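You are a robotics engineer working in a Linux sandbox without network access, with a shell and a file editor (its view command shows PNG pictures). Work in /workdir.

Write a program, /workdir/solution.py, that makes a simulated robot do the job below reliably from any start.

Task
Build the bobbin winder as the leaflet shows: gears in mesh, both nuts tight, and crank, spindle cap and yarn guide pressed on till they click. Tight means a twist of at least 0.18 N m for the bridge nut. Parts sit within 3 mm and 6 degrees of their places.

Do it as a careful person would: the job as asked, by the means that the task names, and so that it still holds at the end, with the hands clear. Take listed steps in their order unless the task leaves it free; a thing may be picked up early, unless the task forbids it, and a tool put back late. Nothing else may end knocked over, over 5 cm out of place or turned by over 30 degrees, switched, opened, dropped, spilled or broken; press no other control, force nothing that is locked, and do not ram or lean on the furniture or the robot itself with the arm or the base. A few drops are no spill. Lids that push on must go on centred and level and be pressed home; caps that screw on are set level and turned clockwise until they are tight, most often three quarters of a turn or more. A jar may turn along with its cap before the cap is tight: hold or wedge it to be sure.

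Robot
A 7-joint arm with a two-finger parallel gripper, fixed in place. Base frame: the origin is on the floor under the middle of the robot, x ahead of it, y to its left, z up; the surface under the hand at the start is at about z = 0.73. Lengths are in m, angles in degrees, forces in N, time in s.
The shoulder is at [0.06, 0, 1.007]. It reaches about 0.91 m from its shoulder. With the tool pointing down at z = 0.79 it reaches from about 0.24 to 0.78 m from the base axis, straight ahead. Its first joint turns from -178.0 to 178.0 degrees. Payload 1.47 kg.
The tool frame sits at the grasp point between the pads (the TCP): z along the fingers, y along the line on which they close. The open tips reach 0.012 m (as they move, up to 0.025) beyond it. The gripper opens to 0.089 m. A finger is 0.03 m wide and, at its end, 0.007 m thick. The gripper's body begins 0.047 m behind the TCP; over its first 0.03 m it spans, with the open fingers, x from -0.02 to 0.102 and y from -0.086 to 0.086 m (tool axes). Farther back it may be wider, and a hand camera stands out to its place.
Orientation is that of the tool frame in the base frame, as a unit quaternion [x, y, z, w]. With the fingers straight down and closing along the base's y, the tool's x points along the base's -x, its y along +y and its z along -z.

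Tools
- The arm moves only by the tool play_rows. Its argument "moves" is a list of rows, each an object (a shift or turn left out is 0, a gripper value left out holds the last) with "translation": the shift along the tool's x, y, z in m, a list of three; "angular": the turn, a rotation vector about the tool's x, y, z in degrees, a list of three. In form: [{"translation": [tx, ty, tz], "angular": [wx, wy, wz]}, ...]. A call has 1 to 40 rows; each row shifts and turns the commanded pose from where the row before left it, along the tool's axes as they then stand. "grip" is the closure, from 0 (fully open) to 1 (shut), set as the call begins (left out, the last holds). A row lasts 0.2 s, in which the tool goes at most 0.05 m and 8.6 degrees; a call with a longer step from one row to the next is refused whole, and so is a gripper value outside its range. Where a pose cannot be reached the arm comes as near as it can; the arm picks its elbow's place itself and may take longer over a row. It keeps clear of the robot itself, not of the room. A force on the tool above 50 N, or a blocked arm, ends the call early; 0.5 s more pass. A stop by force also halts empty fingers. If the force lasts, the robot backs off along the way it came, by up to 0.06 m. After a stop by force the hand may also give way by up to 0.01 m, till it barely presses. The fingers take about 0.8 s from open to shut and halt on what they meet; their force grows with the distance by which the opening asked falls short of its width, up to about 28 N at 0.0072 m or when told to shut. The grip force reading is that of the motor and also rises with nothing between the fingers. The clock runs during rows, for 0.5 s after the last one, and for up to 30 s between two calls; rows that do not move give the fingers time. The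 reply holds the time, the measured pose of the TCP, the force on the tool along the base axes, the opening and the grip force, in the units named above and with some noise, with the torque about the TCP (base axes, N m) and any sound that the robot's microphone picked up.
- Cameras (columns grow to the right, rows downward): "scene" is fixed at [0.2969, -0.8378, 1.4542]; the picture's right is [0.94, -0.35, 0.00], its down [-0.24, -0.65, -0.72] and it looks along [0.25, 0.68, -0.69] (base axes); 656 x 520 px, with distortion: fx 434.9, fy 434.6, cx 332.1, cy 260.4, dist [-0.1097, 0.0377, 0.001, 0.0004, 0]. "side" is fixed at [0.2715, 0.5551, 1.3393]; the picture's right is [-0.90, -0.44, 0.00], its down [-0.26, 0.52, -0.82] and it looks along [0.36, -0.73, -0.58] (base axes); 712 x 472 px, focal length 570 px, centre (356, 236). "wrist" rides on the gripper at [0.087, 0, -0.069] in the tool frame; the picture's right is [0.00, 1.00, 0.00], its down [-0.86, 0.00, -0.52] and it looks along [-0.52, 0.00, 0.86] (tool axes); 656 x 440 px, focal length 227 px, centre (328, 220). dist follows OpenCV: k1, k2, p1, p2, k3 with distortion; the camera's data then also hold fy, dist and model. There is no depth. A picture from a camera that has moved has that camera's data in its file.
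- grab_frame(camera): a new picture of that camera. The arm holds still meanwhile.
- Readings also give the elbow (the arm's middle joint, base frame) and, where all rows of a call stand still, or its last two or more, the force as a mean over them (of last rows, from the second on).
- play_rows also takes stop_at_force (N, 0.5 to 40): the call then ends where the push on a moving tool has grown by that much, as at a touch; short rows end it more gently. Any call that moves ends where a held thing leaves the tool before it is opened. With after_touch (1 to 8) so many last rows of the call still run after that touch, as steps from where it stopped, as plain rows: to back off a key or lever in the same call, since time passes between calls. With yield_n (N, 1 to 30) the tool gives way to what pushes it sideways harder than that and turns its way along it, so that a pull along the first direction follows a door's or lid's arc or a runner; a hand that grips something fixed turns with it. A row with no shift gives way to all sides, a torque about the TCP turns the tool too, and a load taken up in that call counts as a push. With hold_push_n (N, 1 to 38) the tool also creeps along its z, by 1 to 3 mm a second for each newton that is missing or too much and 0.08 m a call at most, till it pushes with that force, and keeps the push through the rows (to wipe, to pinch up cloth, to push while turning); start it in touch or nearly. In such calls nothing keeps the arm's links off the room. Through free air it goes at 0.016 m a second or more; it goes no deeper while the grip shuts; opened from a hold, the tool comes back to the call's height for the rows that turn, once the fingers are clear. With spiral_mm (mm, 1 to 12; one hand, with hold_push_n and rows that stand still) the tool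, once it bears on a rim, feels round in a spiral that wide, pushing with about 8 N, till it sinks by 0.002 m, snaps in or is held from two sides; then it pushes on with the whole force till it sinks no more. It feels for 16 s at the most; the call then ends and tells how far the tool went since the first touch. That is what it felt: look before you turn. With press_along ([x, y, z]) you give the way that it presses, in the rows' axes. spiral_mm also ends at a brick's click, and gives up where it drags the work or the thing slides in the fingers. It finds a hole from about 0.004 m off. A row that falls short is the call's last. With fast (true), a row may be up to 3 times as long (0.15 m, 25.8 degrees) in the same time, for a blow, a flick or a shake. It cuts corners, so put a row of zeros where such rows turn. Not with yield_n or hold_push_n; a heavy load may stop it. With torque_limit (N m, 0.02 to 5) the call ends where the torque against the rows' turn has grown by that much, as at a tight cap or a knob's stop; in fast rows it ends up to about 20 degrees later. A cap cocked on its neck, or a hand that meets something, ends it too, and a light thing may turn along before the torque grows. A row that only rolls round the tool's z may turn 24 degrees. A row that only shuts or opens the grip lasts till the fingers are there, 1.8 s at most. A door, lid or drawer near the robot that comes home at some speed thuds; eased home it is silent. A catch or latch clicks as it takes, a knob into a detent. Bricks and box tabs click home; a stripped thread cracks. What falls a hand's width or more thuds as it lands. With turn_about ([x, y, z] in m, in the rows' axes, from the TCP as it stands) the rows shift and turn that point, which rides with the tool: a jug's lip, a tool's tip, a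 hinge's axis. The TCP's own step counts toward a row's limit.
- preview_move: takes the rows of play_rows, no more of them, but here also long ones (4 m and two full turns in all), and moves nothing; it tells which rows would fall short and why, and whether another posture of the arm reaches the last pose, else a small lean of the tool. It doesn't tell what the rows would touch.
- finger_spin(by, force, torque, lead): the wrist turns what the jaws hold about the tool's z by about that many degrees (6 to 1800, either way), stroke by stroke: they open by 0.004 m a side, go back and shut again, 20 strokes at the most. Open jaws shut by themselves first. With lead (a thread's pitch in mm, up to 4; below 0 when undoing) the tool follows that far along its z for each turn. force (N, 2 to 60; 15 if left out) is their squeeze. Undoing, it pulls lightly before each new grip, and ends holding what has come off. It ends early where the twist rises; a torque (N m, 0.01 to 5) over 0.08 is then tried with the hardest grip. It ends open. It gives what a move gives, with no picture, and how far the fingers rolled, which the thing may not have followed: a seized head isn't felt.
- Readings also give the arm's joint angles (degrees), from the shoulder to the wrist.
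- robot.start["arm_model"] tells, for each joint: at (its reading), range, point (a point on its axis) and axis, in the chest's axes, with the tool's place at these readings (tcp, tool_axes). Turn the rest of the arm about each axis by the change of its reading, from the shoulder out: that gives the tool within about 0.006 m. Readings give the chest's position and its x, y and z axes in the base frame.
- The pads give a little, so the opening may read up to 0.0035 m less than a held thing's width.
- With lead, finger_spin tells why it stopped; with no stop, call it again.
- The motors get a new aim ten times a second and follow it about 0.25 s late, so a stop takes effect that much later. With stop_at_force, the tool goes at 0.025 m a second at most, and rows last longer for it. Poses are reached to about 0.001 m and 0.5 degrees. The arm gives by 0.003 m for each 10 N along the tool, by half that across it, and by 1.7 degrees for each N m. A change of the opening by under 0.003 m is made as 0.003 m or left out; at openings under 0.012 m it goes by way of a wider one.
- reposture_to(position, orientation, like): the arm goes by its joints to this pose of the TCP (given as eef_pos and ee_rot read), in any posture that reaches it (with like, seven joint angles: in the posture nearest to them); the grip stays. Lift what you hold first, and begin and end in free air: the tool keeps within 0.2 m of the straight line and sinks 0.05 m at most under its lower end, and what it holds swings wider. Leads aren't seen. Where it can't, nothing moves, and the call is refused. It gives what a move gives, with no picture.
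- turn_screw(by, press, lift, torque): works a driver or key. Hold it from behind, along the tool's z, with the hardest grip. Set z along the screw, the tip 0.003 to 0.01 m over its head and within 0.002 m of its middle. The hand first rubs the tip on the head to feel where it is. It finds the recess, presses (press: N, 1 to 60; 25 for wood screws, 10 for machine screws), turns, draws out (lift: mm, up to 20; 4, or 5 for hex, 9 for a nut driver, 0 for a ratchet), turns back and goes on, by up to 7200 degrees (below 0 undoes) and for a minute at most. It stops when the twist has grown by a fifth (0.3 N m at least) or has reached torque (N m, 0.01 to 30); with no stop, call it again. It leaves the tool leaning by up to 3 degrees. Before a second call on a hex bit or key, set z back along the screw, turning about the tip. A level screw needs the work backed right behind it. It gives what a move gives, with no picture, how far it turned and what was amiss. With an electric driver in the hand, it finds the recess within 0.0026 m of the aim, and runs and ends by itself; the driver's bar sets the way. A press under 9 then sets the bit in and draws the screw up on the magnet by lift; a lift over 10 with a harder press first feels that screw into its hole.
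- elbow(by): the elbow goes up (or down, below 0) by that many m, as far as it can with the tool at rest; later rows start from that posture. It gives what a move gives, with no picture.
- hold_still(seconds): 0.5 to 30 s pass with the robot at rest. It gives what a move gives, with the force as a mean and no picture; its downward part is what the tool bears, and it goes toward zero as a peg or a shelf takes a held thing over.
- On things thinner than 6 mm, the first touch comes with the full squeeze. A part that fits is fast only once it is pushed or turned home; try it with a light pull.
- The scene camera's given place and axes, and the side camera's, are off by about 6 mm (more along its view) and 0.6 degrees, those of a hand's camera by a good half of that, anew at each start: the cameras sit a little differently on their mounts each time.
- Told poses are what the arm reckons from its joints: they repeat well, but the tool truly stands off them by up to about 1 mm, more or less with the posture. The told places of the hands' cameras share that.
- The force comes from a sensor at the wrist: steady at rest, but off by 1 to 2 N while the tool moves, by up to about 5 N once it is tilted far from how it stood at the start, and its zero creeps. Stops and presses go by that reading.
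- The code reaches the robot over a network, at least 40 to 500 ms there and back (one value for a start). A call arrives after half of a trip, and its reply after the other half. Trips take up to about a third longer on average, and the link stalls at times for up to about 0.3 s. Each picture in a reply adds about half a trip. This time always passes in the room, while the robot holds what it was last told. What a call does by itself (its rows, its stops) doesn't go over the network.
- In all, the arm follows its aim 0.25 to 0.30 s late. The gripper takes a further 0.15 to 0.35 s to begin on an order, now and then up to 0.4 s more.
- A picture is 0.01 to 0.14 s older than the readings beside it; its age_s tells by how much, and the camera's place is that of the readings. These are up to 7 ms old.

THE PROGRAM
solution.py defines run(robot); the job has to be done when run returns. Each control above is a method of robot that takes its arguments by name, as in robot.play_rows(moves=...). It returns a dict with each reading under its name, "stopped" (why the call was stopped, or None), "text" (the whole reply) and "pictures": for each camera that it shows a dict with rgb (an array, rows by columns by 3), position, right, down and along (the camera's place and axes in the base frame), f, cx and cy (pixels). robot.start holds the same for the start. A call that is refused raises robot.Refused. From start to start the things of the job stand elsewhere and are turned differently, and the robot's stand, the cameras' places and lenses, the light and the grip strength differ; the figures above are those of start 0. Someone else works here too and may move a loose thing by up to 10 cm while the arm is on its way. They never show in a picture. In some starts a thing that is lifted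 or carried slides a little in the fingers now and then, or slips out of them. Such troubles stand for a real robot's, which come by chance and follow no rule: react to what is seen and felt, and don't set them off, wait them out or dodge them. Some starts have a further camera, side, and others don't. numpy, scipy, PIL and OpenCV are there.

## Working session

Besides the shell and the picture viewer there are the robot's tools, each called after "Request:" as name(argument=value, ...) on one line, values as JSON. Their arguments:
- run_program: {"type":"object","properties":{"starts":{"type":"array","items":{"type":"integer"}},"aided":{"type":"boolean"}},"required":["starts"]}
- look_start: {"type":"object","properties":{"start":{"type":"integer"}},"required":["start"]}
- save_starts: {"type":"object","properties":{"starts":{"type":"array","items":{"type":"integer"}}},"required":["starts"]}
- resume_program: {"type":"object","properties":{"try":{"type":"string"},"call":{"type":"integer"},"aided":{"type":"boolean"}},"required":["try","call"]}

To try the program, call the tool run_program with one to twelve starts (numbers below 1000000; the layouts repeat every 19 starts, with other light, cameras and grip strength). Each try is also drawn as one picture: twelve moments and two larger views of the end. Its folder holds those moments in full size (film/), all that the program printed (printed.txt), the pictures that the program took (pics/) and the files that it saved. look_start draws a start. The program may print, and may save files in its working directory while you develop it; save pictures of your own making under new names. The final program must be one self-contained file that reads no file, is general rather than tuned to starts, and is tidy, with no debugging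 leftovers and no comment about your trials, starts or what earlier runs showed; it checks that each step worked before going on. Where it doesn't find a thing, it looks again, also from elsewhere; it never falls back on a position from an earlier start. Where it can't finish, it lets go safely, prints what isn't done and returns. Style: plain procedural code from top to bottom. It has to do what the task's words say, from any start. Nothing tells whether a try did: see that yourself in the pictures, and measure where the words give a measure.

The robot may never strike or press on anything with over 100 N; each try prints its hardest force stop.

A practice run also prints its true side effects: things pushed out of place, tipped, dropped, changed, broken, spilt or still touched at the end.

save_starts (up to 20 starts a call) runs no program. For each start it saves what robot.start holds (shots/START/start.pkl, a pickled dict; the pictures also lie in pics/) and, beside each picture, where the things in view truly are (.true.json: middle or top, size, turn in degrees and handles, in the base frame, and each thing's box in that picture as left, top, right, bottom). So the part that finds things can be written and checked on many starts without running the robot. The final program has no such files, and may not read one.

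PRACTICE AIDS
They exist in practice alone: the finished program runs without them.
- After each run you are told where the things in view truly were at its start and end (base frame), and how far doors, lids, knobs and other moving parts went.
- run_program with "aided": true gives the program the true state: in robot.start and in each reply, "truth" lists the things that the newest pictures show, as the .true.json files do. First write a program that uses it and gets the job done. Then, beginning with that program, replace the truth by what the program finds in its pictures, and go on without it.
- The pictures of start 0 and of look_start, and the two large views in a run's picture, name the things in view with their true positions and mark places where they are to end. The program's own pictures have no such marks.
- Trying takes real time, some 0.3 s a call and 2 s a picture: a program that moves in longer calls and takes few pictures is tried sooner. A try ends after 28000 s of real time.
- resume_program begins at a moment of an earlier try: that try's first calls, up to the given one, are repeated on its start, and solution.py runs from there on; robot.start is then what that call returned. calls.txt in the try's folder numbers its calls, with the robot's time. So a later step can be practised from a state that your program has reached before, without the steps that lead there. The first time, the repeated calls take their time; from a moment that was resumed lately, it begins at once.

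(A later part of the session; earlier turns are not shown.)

View /workdir/v/a.png

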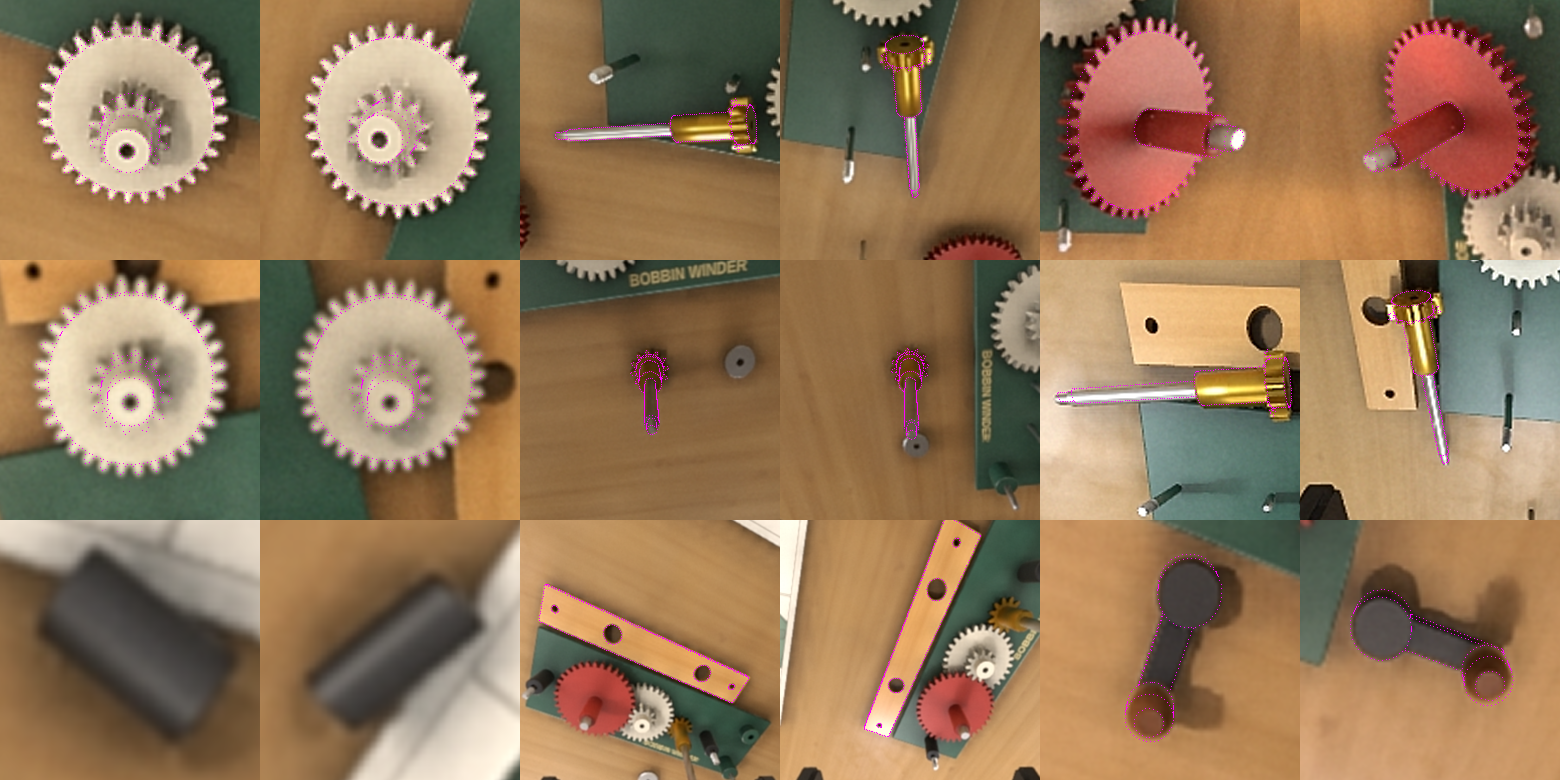

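```bash
cd /workdir && ls && wc -l src/*.py && cat build.sh
```

```text
__pycache__
build.sh
cal.pkl
dbg.py
dev.py
ed.py
exp.py
exp_drop.py
exp_survey.py
g_base.pkl
g_base.py
g_parts.py
geo.py
kin.py
lab.py
lib0.py
lib1.py
mover.py
pics
prog.py
rs.sh
runs
shots
solution.py
src
src_019
src_024
start0
t.py
t10.py
t11.py
t12.py
t13.py
t14.py
t15.py
t2.py
t3.py
t4.py
t5.py
t6.py
t7.py
t8.py
t9.py
tv.sh
v
vis.py
  325 src/1_shapes.py
  159 src/2_vision.py
  295 src/3_search.py
  249 src/4_motion.py
  276 src/5_plan.py
  497 src/6_job.py
 1801 total
#!/bin/bash
cd /workdir
cat src/*.py > prog.py
if [ "$1" = dbg ]; then cat prog.py dbg.py $2 > solution.py; else cp prog.py solution.py; fi
python -m py_compile solution.py && wc -l solution.py
```

```bash
cd /workdir && cat src/1_shapes.py src/2_vision.py
```

```text
"""Build the bobbin winder with the arm, by wrist camera and by touch.

Poses are 4 x 4 matrices. Lengths are in metres, save for the drawings of
the parts, which are in millimetres. Angles are in degrees.
"""
from itertools import islice, product

import cv2
import numpy as np
from numpy.linalg import inv, norm
from scipy import ndimage
from scipy.spatial import cKDTree
from scipy.spatial.transform import Rotation

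MM = 0.001
TABLE = 0.73
UP = np.array([0.0, 0.0, 1.0])

# The robot, its last readings and what it has seen so far.
NOW = {}


# ---------------------------------------------------------------- geometry

def shift(x=0.0, y=0.0, z=0.0):
    pose = np.eye(4)
    pose[:3, 3] = x, y, z
    return pose


def spin(vector):
    """The turn by a rotation vector given in radians."""
    pose = np.eye(4)
    pose[:3, :3] = cv2.Rodrigues(np.array(vector, float))[0]
    return pose


def turn(axis, angle):
    return spin(np.eye(3)["xyz".index(axis)] * np.radians(angle))


def placed(pose, points):
    return points @ pose[:3, :3].T + pose[:3, 3]


def turned_about(point, rotation):
    return shift(*point) @ rotation @ shift(*-np.asarray(point))


def rotation_vector(pose):
    return Rotation.from_matrix(pose[:3, :3]).as_rotvec()


def heading(vector):
    return np.degrees(np.arctan2(vector[1], vector[0]))


def angle_between(a, b):
    return np.degrees(np.arccos(np.clip(a @ b / norm(a) / norm(b), -1, 1)))


def wrapped(angle, period=360):
    return (angle + period / 2) % period - period / 2


def unit(vectors):
    return vectors / np.maximum(norm(vectors, axis=-1, keepdims=True), 1e-12)


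def lattice(*axes):
    return np.stack(np.meshgrid(*axes, indexing="ij"), -1).reshape(-1, len(axes))


def spaced(low, high, step):
    """Middles of equal pieces, about step long, between low and high."""
    count = max(1, round(abs(high - low) / step))
    return low + (np.arange(count) + 0.5) * (high - low) / count


# ------------------------------------------------------ drawings of the kit

def lathe(colour, *profile, at=(0, 0)):
    """A round body along z, from the (z, radius) pairs of its profile."""
    return [dict(form="cone", colour=colour, at=np.array(at) * MM,
                 z=np.array([z0, z1]) * MM, r=np.array([r0, r1]) * MM)
            for (z0, r0), (z1, r1) in zip(profile, profile[1:]) if z1 > z0]


def slab(colour, x, y, z):
    low, high = np.array([x, y, z]).T * MM
    return [dict(form="box", colour=colour, low=low, high=high)]


def bore(z, radius, at=(0, 0)):
    return [dict(form="bore", at=np.array(at) * MM, z=z * MM, r=radius * MM)]


def wheel(colour, z0, z1, count, root, tip):
    tooth = np.array([[root, -2.1, z1], [tip, -1, z1], [tip, 1, z1], [root, 2.1, z1]]) * MM
    teeth = [dict(form="tooth", corners=placed(turn("z", 360 * k / count), tooth))
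             for k in range(count)]
    return lathe(colour, (z0, root), (z1, root)) + teeth


def washer(colour, height, radius, hole):
    return lathe(colour, (0, radius), (height, radius)) + bore(0, hole) + bore(height, hole)


def circle(at, z, radius, step):
    """Points round a level circle, and the outward direction at each."""
    angles = spaced(0, 2 * np.pi, step / max(radius, step))
    out = np.c_[np.cos(angles), np.sin(angles), 0 * angles]
    return np.r_[at, z] + radius * out, out


def line(a, b, step):
    """Points along a line, and its direction at each."""
    share = spaced(0, 1, step / norm(b - a))[:, None]
    return a + share * (b - a), np.tile(unit(b - a), (len(share), 1))


def sharp_edges(piece, step):
    if piece["form"] == "tooth":
        return [line(a, b, 2.5 * MM) for a, b in zip(piece["corners"], piece["corners"][1:])]
    if piece["form"] == "box":
        corners = lattice(*zip(piece["low"], piece["high"]))
        return [line(a, b, step) for a in corners for b in corners
                if (a < b).sum() == 1 and (a == b).sum() == 2]
    rims = [circle(piece["at"], z, r, min(step, r / 2))
            for z, r in zip(np.atleast_1d(piece["z"]), np.atleast_1d(piece["r"]))]
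    return [(points, np.cross(UP, out)) for points, out in rims]


def skin_of(piece, step):
    """Patches of points on a solid piece, each with its normals."""
    if piece["form"] == "box":
        patches = []
        for axis, (side, sign) in [(k, s) for k in range(3) for s in (("low", -1), ("high", 1))]:
            spans = [spaced(a, b, step) for a, b in zip(piece["low"], piece["high"])]
            spans[axis] = [piece[side][axis]]
            points = lattice(*spans)
            patches.append((points, np.tile(sign * np.eye(3)[axis], (len(points), 1))))
        return patches
    patches = [circle(piece["at"], z, np.interp(z, piece["z"], piece["r"]), step)
               for z in spaced(*piece["z"], step)]
    for z, radius, sign in zip(piece["z"], piece["r"], (-1, 1)):
        for r in spaced(0, radius, step):
            points = circle(piece["at"], z, r, step)[0]
            patches.append((points, np.tile(sign * UP, (len(points), 1))))
    return patches


def blocked(solids, points, eye, slack=0.2 * MM):
    """Which points the solids hide from the eye."""
    length = norm(eye - points, axis=1)
    ray = (eye - points) / length[:, None]
    ray[np.abs(ray) < 1e-9] = 1e-9
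    hidden = np.zeros(len(points), bool)
    for solid in solids:
        if solid["form"] == "box":
            a, b = (solid["low"] + slack - points) / ray, (solid["high"] - slack - points) / ray
            hidden |= (np.minimum(a, b).max(1).clip(0)
                       < np.minimum(np.maximum(a, b).min(1), length))
            continue
        a, b = [(z - points[:, 2]) / ray[:, 2] for z in solid["z"]]
        first, last = np.minimum(a, b).clip(slack), np.minimum(np.maximum(a, b), length)
        taper = (solid["r"][1] - solid["r"][0]) / (solid["z"][1] - solid["z"][0])
        off = points[:, :2] - solid["at"]
        radius = solid["r"][0] - slack + taper * (points[:, 2] - solid["z"][0])
        square = (ray[:, :2] ** 2).sum(1) - (taper * ray[:, 2]) ** 2
        linear = (off * ray[:, :2]).sum(1) - radius * taper * ray[:, 2]
        nearest = np.clip(-linear / np.where(np.abs(square) < 1e-9, 1e-9, square), first, last)
        inside = np.min([square * t * t + 2 * linear * t for t in (first, last, nearest)], 0)
        hidden |= (first < last) & (inside + (off ** 2).sum(1) < radius ** 2)
    return hidden


def inside_of(solids, points):
    return blocked(solids, points, points + 0.3 * MM * UP, 1e-5)


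def laid_down(kind, stance):
    """The pose in which a part, turned to a stance, has its middle over the origin and its
    lowest point level with that."""
    centre = placed(stance, kind["middle"])
    return shift(-centre[0], -centre[1], -placed(stance, kind["hull"])[:, 2].min()) @ stance


def drawing(pieces, rests=(np.eye(4),), period=0, step=2.5 * MM):
    """Edges, skin and resting poses of a part. After a turn by period about
    its z it looks the same; period 0 stands for a round part."""
    solids = [piece for piece in pieces if piece["form"] in ("cone", "box")]
    for solid in solids:
        solid["outline"] = np.vstack([points for points, _ in sharp_edges(solid, 3 * step)])
    edges = [edge for piece in pieces for edge in sharp_edges(piece, step * 0.6)]
    patches = [(points, normals, np.full(len(points), solid["colour"]))
               for solid in solids for points, normals in skin_of(solid, step)]
    skin, normals, colours = [np.concatenate(column) for column in zip(*patches)]
    bare = ~blocked(solids, skin + 0.3 * MM * normals, skin + 0.6 * MM * normals, 1e-5)
    for hole in [piece for piece in pieces if piece["form"] == "bore"]:
        bare &= norm(skin - np.r_[hole["at"], hole["z"]], axis=1) > hole["r"] + MM
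    rim, tangents = [np.concatenate(column) for column in zip(*edges)]
    hull = np.vstack([rim, skin[bare]])
    low, high = hull.min(0), hull.max(0)
    middle = np.r_[(low + high)[:2] / 2 if period == 360 else (0, 0), (low + high)[2] / 2]
    kind = dict(solids=solids, rim=rim, tangents=tangents, skin=skin[bare], normals=normals[bare],
                colours=colours[bare], hull=hull, middle=middle, period=period, spacing=step,
                size=norm(hull - middle, axis=1).max())
    return dict(kind, rests=[laid_down(kind, rest) for rest in rests])


# Places on the base plate, whose y runs from the tension post to the far stud.
FAR_STUD, LARGE_PIN, DOUBLE_PIN, SPINDLE_PIN, NEAR_STUD = [
    (0, y) for y in (135, 72, 12, -40.5, -82)]
SOCKET, POST = (28, -130), (-28, -130)

UPRIGHT, UPSIDE_DOWN, ON_SIDE = np.eye(4), turn("y", 180), turn("y", 90)

KIT = {
    "base": drawing(
        slab("green", (-52, 52), (-155, 155), (0, 10))
        + [piece for at in (LARGE_PIN, DOUBLE_PIN, SPINDLE_PIN)
           for piece in lathe("steel", (10, 2.5), (40, 2.5), at=at)]
        + [piece for at in (FAR_STUD, NEAR_STUD)
           for piece in lathe("steel", (10, 2.5), (55, 2.5), (55, 3), (71.5, 3), at=at)]
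        + lathe("green", (10, 11), (25.5, 11), at=SOCKET) + bore(25.5, 4, SOCKET)
        + lathe("green", (10, 10.5), (40, 10.5), at=POST)
        + lathe("steel", (40, 3), (61.5, 3), at=POST),
        period=360, step=5 * MM),
    "leaflet": drawing(
        slab("paper", (-0.5, 0.5), (-210, 210), (0, 297)),
        [turn("y", 28.4)], period=360, step=8 * MM),
    # The bridge's holes count threefold, since they alone tell its ends apart.
    "bridge": drawing(
        slab("beech", (-18, 18), (-122, 122), (0, 10))
        + [piece for z in (0, 10)
           for y, r in ((108.5, 3.5), (45.5, 9.9), (-67, 9.9), (-108.5, 3.5))
           for piece in 3 * bore(z, r, (0, y))],
        period=360, step=4 * MM),
    "large gear": drawing(
        wheel("red", 13, 22.4, 36, 41.8, 46.8) + lathe("red", (0, 8.5), (13, 8.5))
        + lathe("red", (22.4, 8.5), (66, 8.5)) + lathe("steel", (66, 5), (74.5, 5), (77, 3.8)),
        [UPRIGHT, turn("y", 127)], period=10, step=3 * MM),
    "double gear": drawing(
        wheel("white", 0, 10, 30, 34.4, 39.5) + wheel("white", 10, 24, 12, 12, 16.5)
        + lathe("white", (24, 9), (37, 9)) + bore(0, 3) + bore(37, 3),
        [UPRIGHT, turn("y", 138)], period=60, step=3 * MM),
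    "spindle gear": drawing(
        wheel("brass", 0, 10, 12, 12, 16.5) + lathe("brass", (10, 8.6), (52, 8.6))
        + lathe("steel", (52, 3.9), (131, 3.9), (131, 2.5), (141, 2.5)),
        [UPRIGHT, turn("y", 96)], period=30),
    "crank": drawing(
        lathe("black", (0, 12), (16, 12)) + bore(0, 5.2)
        + slab("black", (10, 51), (-6.4, 6.4), (0, 7))
        + lathe("brown", (7, 6.4), (17.4, 9.3), (34.2, 9.3), (40, 5.5), at=(44.3, 0)),
        [turn("y", 4.3) @ turn("x", 90), turn("y", 4.3) @ turn("x", -90), UPRIGHT], period=360),
    "yarn guide": drawing(
        lathe("steel", (0, 2.5), (12, 2.5))
        + lathe("white", (12, 8), (44, 8), (51, 4.3), (62, 9), (66, 4.6)),
        [turn("y", 89)]),
    "bobbin": drawing(
        lathe("birch", (0, 20), (4, 20), (4, 7.5), (62, 7.5), (62, 20), (66, 20))
        + bore(0, 4.2) + bore(66, 4.2), [UPRIGHT, ON_SIDE]),
    "spacer": drawing(washer("black", 38, 9, 3), [UPRIGHT, ON_SIDE]),
    "drive collar": drawing(washer("orange", 12, 15, 4), [UPRIGHT, ON_SIDE]),
    "tension disc": drawing(washer("steel", 9, 16, 3.3)),
    "nut": drawing(
        lathe("steel", (0, 7), (4, 7), (4, 13), (12, 13)) + bore(0, 3) + bore(12, 3),
        [UPRIGHT, ON_SIDE, UPSIDE_DOWN]),
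    "tension weight": drawing(
        lathe("brown", (0, 12), (16, 12), (18, 10)) + bore(0, 3.2) + bore(18, 3.2),
        [UPRIGHT, ON_SIDE, UPSIDE_DOWN]),
    "spindle cap": drawing(
        lathe("blue", (0, 11), (14, 11), (18, 7)) + bore(0, 2.7),
        [UPRIGHT, ON_SIDE, UPSIDE_DOWN]),
}
EITHER_WAY_UP = ("bridge", "spacer", "bobbin", "tension disc")


def thing_at(name, pose):
    return dict(KIT[name], name=name, pose=pose, fitted=False, trusted=False, askew=False)


def middle_of(thing):
    return placed(thing["pose"], thing["middle"])


def flipped(thing):
    return thing["pose"] @ turned_about(thing["middle"], UPSIDE_DOWN)


def bottom_of(thing):
    return placed(thing["pose"], thing["hull"])[:, 2].min()


# ---------------------------------------------------------------- the hand

WIDEST = 0.0889


def fingertip(opening):
    """How far the fingertips stand beyond the TCP."""
    return np.sqrt(0.055 ** 2 - (0.035465 - (WIDEST - opening) / 2) ** 2) - 0.030039


def hand_boxes(opening):
    """The hand as boxes in the tool frame: rows of x0, x1, y0, y1, z0, z1."""
    tip, half = fingertip(opening), opening / 2
    boxes = []
    for x, y0, y1, z0, z1 in ((0.015, half, half + 0.007, tip - 0.042, tip),
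                              (0.011, half, half + 0.0125, tip - 0.042, tip - 0.006),
                              (0.014, half, half + 0.022, tip - 0.055, tip - 0.04),
                              (0.013, half, max(half + 0.042, 0.05), -0.078, tip - 0.052)):
        boxes += [(-x, x, y0, y1, z0, z1), (-x, x, -y1, -y0, z0, z1)]
    return np.array(boxes + [(-0.027, 0.027, -0.05, 0.05, -0.10, -0.047),
                             (-0.038, 0.038, -0.05, 0.05, -0.29, -0.10),
                             (-0.056, -0.03, -0.018, 0.018, -0.13, -0.092),
                             (0.073, 0.11, -0.016, 0.016, -0.11, -0.072),
                             (0.03, 0.08, -0.01, 0.01, -0.135, -0.09)])


def corners_of(boxes):
    return boxes[:, lattice([0, 1], [2, 3], [4, 5])]


# ---------------------------------------------------------------- pictures

def prepared(picture, hand, opening):
    """A wrist picture with the hand's pose, its gradients and its log colours."""
    smooth = cv2.GaussianBlur(picture["rgb"].astype(np.float32), (0, 0), 0.6)
    red, green, blue = np.log(smooth + 8).transpose(2, 0, 1)
    return dict(hand=hand, opening=opening, f=picture["f"],
                centre=np.array([picture["cx"], picture["cy"]]) - 0.5,
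                across=cv2.Scharr(smooth, -1, 1, 0) / 32, down=cv2.Scharr(smooth, -1, 0, 1) / 32,
                tones=np.dstack([(red + green + blue) / 3, red - green + 0.42 * (blue - green),
                                 blue - green]))


def learn_mount(picture):
    """Where the camera is said to sit on the hand."""
    camera = np.eye(4)
    camera[:3] = np.array([picture[key] for key in ("right", "down", "along", "position")]).T
    NOW["mount"] = inv(NOW["hand"]) @ camera


def camera_of(view):
    return view["hand"] @ NOW["mount"]


def pixels_of(view, points):
    local = placed(inv(camera_of(view)), points)
    return local[..., :2] / np.maximum(local[..., 2:], 1e-3) * view["f"] + view["centre"]


def sampled(image, pixels):
    """The image read at these pixels; 0 outside it."""
    flat = pixels.reshape(-1, 2).clip(-9, 9999).astype(np.float32)
    grid = np.vstack([flat, np.zeros((512 - len(flat) % 512, 2), np.float32)])
    values = cv2.remap(image, grid.reshape(-1, 512, 2), None, cv2.INTER_LINEAR)
    return values.reshape(len(grid), -1)[:len(flat)].reshape(pixels.shape[:-1] + image.shape[2:])


def blot_out(image, view, points):
    outline = pixels_of(view, points).clip(-9999, 9999).round().astype(np.int32)
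    cv2.fillConvexPoly(image, cv2.convexHull(outline), 0)


def free_of_hand(view):
    """1 where the picture shows something else than the hand."""
    if view.get("masked with") is not NOW["mount"]:
        free = np.zeros(view["tones"].shape[:2], np.float32)
        free[3:-3, 3:-3] = 1
        boxes = hand_boxes(view["opening"])[:9] + MM * np.array([-1, 1] * 3)
        for corners in corners_of(boxes):
            blot_out(free, view, placed(view["hand"], corners))
        view["free"], view["masked with"] = free, NOW["mount"]
    return view["free"]


def unexplained(view, margin):
    """1 where the picture shows neither the hand nor a known thing."""
    free = np.ones(view["tones"].shape[:2], np.float32)
    for thing in NOW["things"]:
        for solid in thing["solids"]:
            blot_out(free, view, placed(thing["pose"], solid["outline"]))
    return cv2.erode(free, np.ones((2 * margin + 1,) * 2)) * free_of_hand(view)


def in_sight(thing, view, points):
    """Which points of a thing the camera sees, past the hand and all known things."""
    eye = camera_of(view)[:3, 3]
    world = placed(thing["pose"], points)
    seen = sampled(free_of_hand(view), pixels_of(view, world)) > 0.9
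    way = middle_of(thing) - eye
    for other in [thing] + [other for other in NOW["things"] if other is not thing]:
        off = middle_of(other) - eye
        near = norm(off - way * np.clip(off @ way / (way @ way), 0, 1))
        if near < other["size"] + thing["size"] and seen.any():
            back = inv(other["pose"])
            seen[seen] = ~blocked(other["solids"], placed(back, world[seen]), placed(back, eye))
    return seen


def edges_in(thing, view):
    """The visible edge points of a thing, their pixels and their normals in the picture."""
    eye = placed(inv(thing["pose"]), camera_of(view)[:3, 3])
    edges = [(thing["rim"], thing["tangents"])]
    for cone in [solid for solid in thing["solids"] if solid["form"] == "cone"]:
        off, z, r = eye[:2] - cone["at"], cone["z"], cone["r"]
        cosine = (r[0] + (r[1] - r[0]) * (eye[2] - z[0]) / (z[1] - z[0])) / max(norm(off), MM)
        for side in (-1, 1) if abs(cosine) < 0.95 else ():
            angle = np.arctan2(off[1], off[0]) + side * np.arccos(cosine)
            ends = np.c_[cone["at"] + r[:, None] * [np.cos(angle), np.sin(angle)], z]
            edges.append(line(*ends, min(thing["spacing"] * 0.6, 2 * MM)))
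    points, tangents = [np.concatenate(column) for column in zip(*edges)]
    seen = in_sight(thing, view, points)
    points, ahead = [placed(thing["pose"], p[seen]) for p in (points, points + 1e-4 * tangents)]
    pixels = pixels_of(view, points)
    along = unit(pixels_of(view, ahead) - pixels)
    return points, pixels, np.c_[-along[:, 1], along[:, 0]]


def nearest_edges(view, pixels, normals, reach):
    """How far along each normal the picture has an edge, and how clear it is (0 to 1)."""
    offsets = np.arange(-reach - 1, reach + 1.01, 0.5)
    spots = pixels[:, None] + offsets[:, None] * normals[:, None]
    across, down = sampled(view["across"], spots), sampled(view["down"], spots)
    nx, ny = normals.T[:, :, None, None]
    slope = norm(across * nx + down * ny, axis=2)
    askew = norm(across * ny - down * nx, axis=2)
    inner = slope[:, 2:-2]
    peak = (inner >= slope[:, 1:-3]) & (inner >= slope[:, 3:-1])
    best = np.argmax(inner * peak * np.exp(-0.5 * (offsets[2:-2] / reach) ** 2), 1)
    rows = np.arange(len(pixels))
    before, top, after = [slope[rows, best + k] for k in (0, 2, 4)]
    fine = np.clip(0.5 * (before - after) / np.minimum(before - 2 * top + after, -1e-3), -0.5, 0.5)
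    clear = peak[rows, best] * top ** 2 / (top ** 2 + 64 + 2 * askew[rows, best + 2] ** 2)
    return offsets[best + 2] + fine, clear


def edge_strength(view, pixels, normals):
    """How plain an edge the picture has at these pixels, across these normals (0 to 1)."""
    slope = norm(sampled(view["across"], pixels) * normals[:, :1]
                 + sampled(view["down"], pixels) * normals[:, 1:], axis=-1)
    return slope / (slope + 15)


def fit(thing, views, play, reaches=(4, 3, 2, 1.5), axes=np.eye(3), mount_play=np.zeros(6)):
    """Move a thing till its edges lie on those in the pictures. play tells how far it may
    be off along the axes (mm) and about them (degrees); mount_play, the same for the camera."""
    spread = np.r_[play, mount_play] * np.tile(np.repeat([MM, np.radians(1)], 3), 2)
    moved = np.zeros(12)
    for reach in reaches:
        pivot, rows, misses, weights = middle_of(thing), [], [], []
        for view in views:
            points, pixels, normals = edges_in(thing, view)
            if len(points) < 12:
                continue
            miss, clear = nearest_edges(view, pixels, normals, reach)
            camera = camera_of(view)
            local = placed(inv(camera), points)
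            inward = -(normals * local[:, :2]).sum(1) / local[:, 2]
            pull = np.c_[normals, inward] * view["f"] / local[:, 2:]
            push = pull @ camera[:3, :3].T
            rows.append(np.c_[push @ axes, np.cross(points - pivot, push) @ axes,
                              -pull, -np.cross(local, pull)] * spread)
            misses.append(miss)
            weights.append(clear * min(1, 80 / len(points)) / 0.5 ** 2)
        if not rows:
            return
        rows, misses, weights = [np.concatenate(column) for column in (rows, misses, weights)]
        step = np.zeros(12)
        for scale in (1, 0.5, 0.33, 0.33):
            trust = weights / (1 + ((misses - rows @ step) / (scale * reach)) ** 2)
            step = np.linalg.solve((rows.T * trust) @ rows + np.eye(12),
                                   (rows.T * trust) @ misses - moved)
        moved += step
        step = step * spread
        thing["pose"] = (shift(*axes @ step[:3]) @ turned_about(pivot, spin(axes @ step[3:6]))
                         @ thing["pose"])
        if np.any(mount_play):
            NOW["mount"] = NOW["mount"] @ shift(*step[6:9]) @ spin(step[9:])
```

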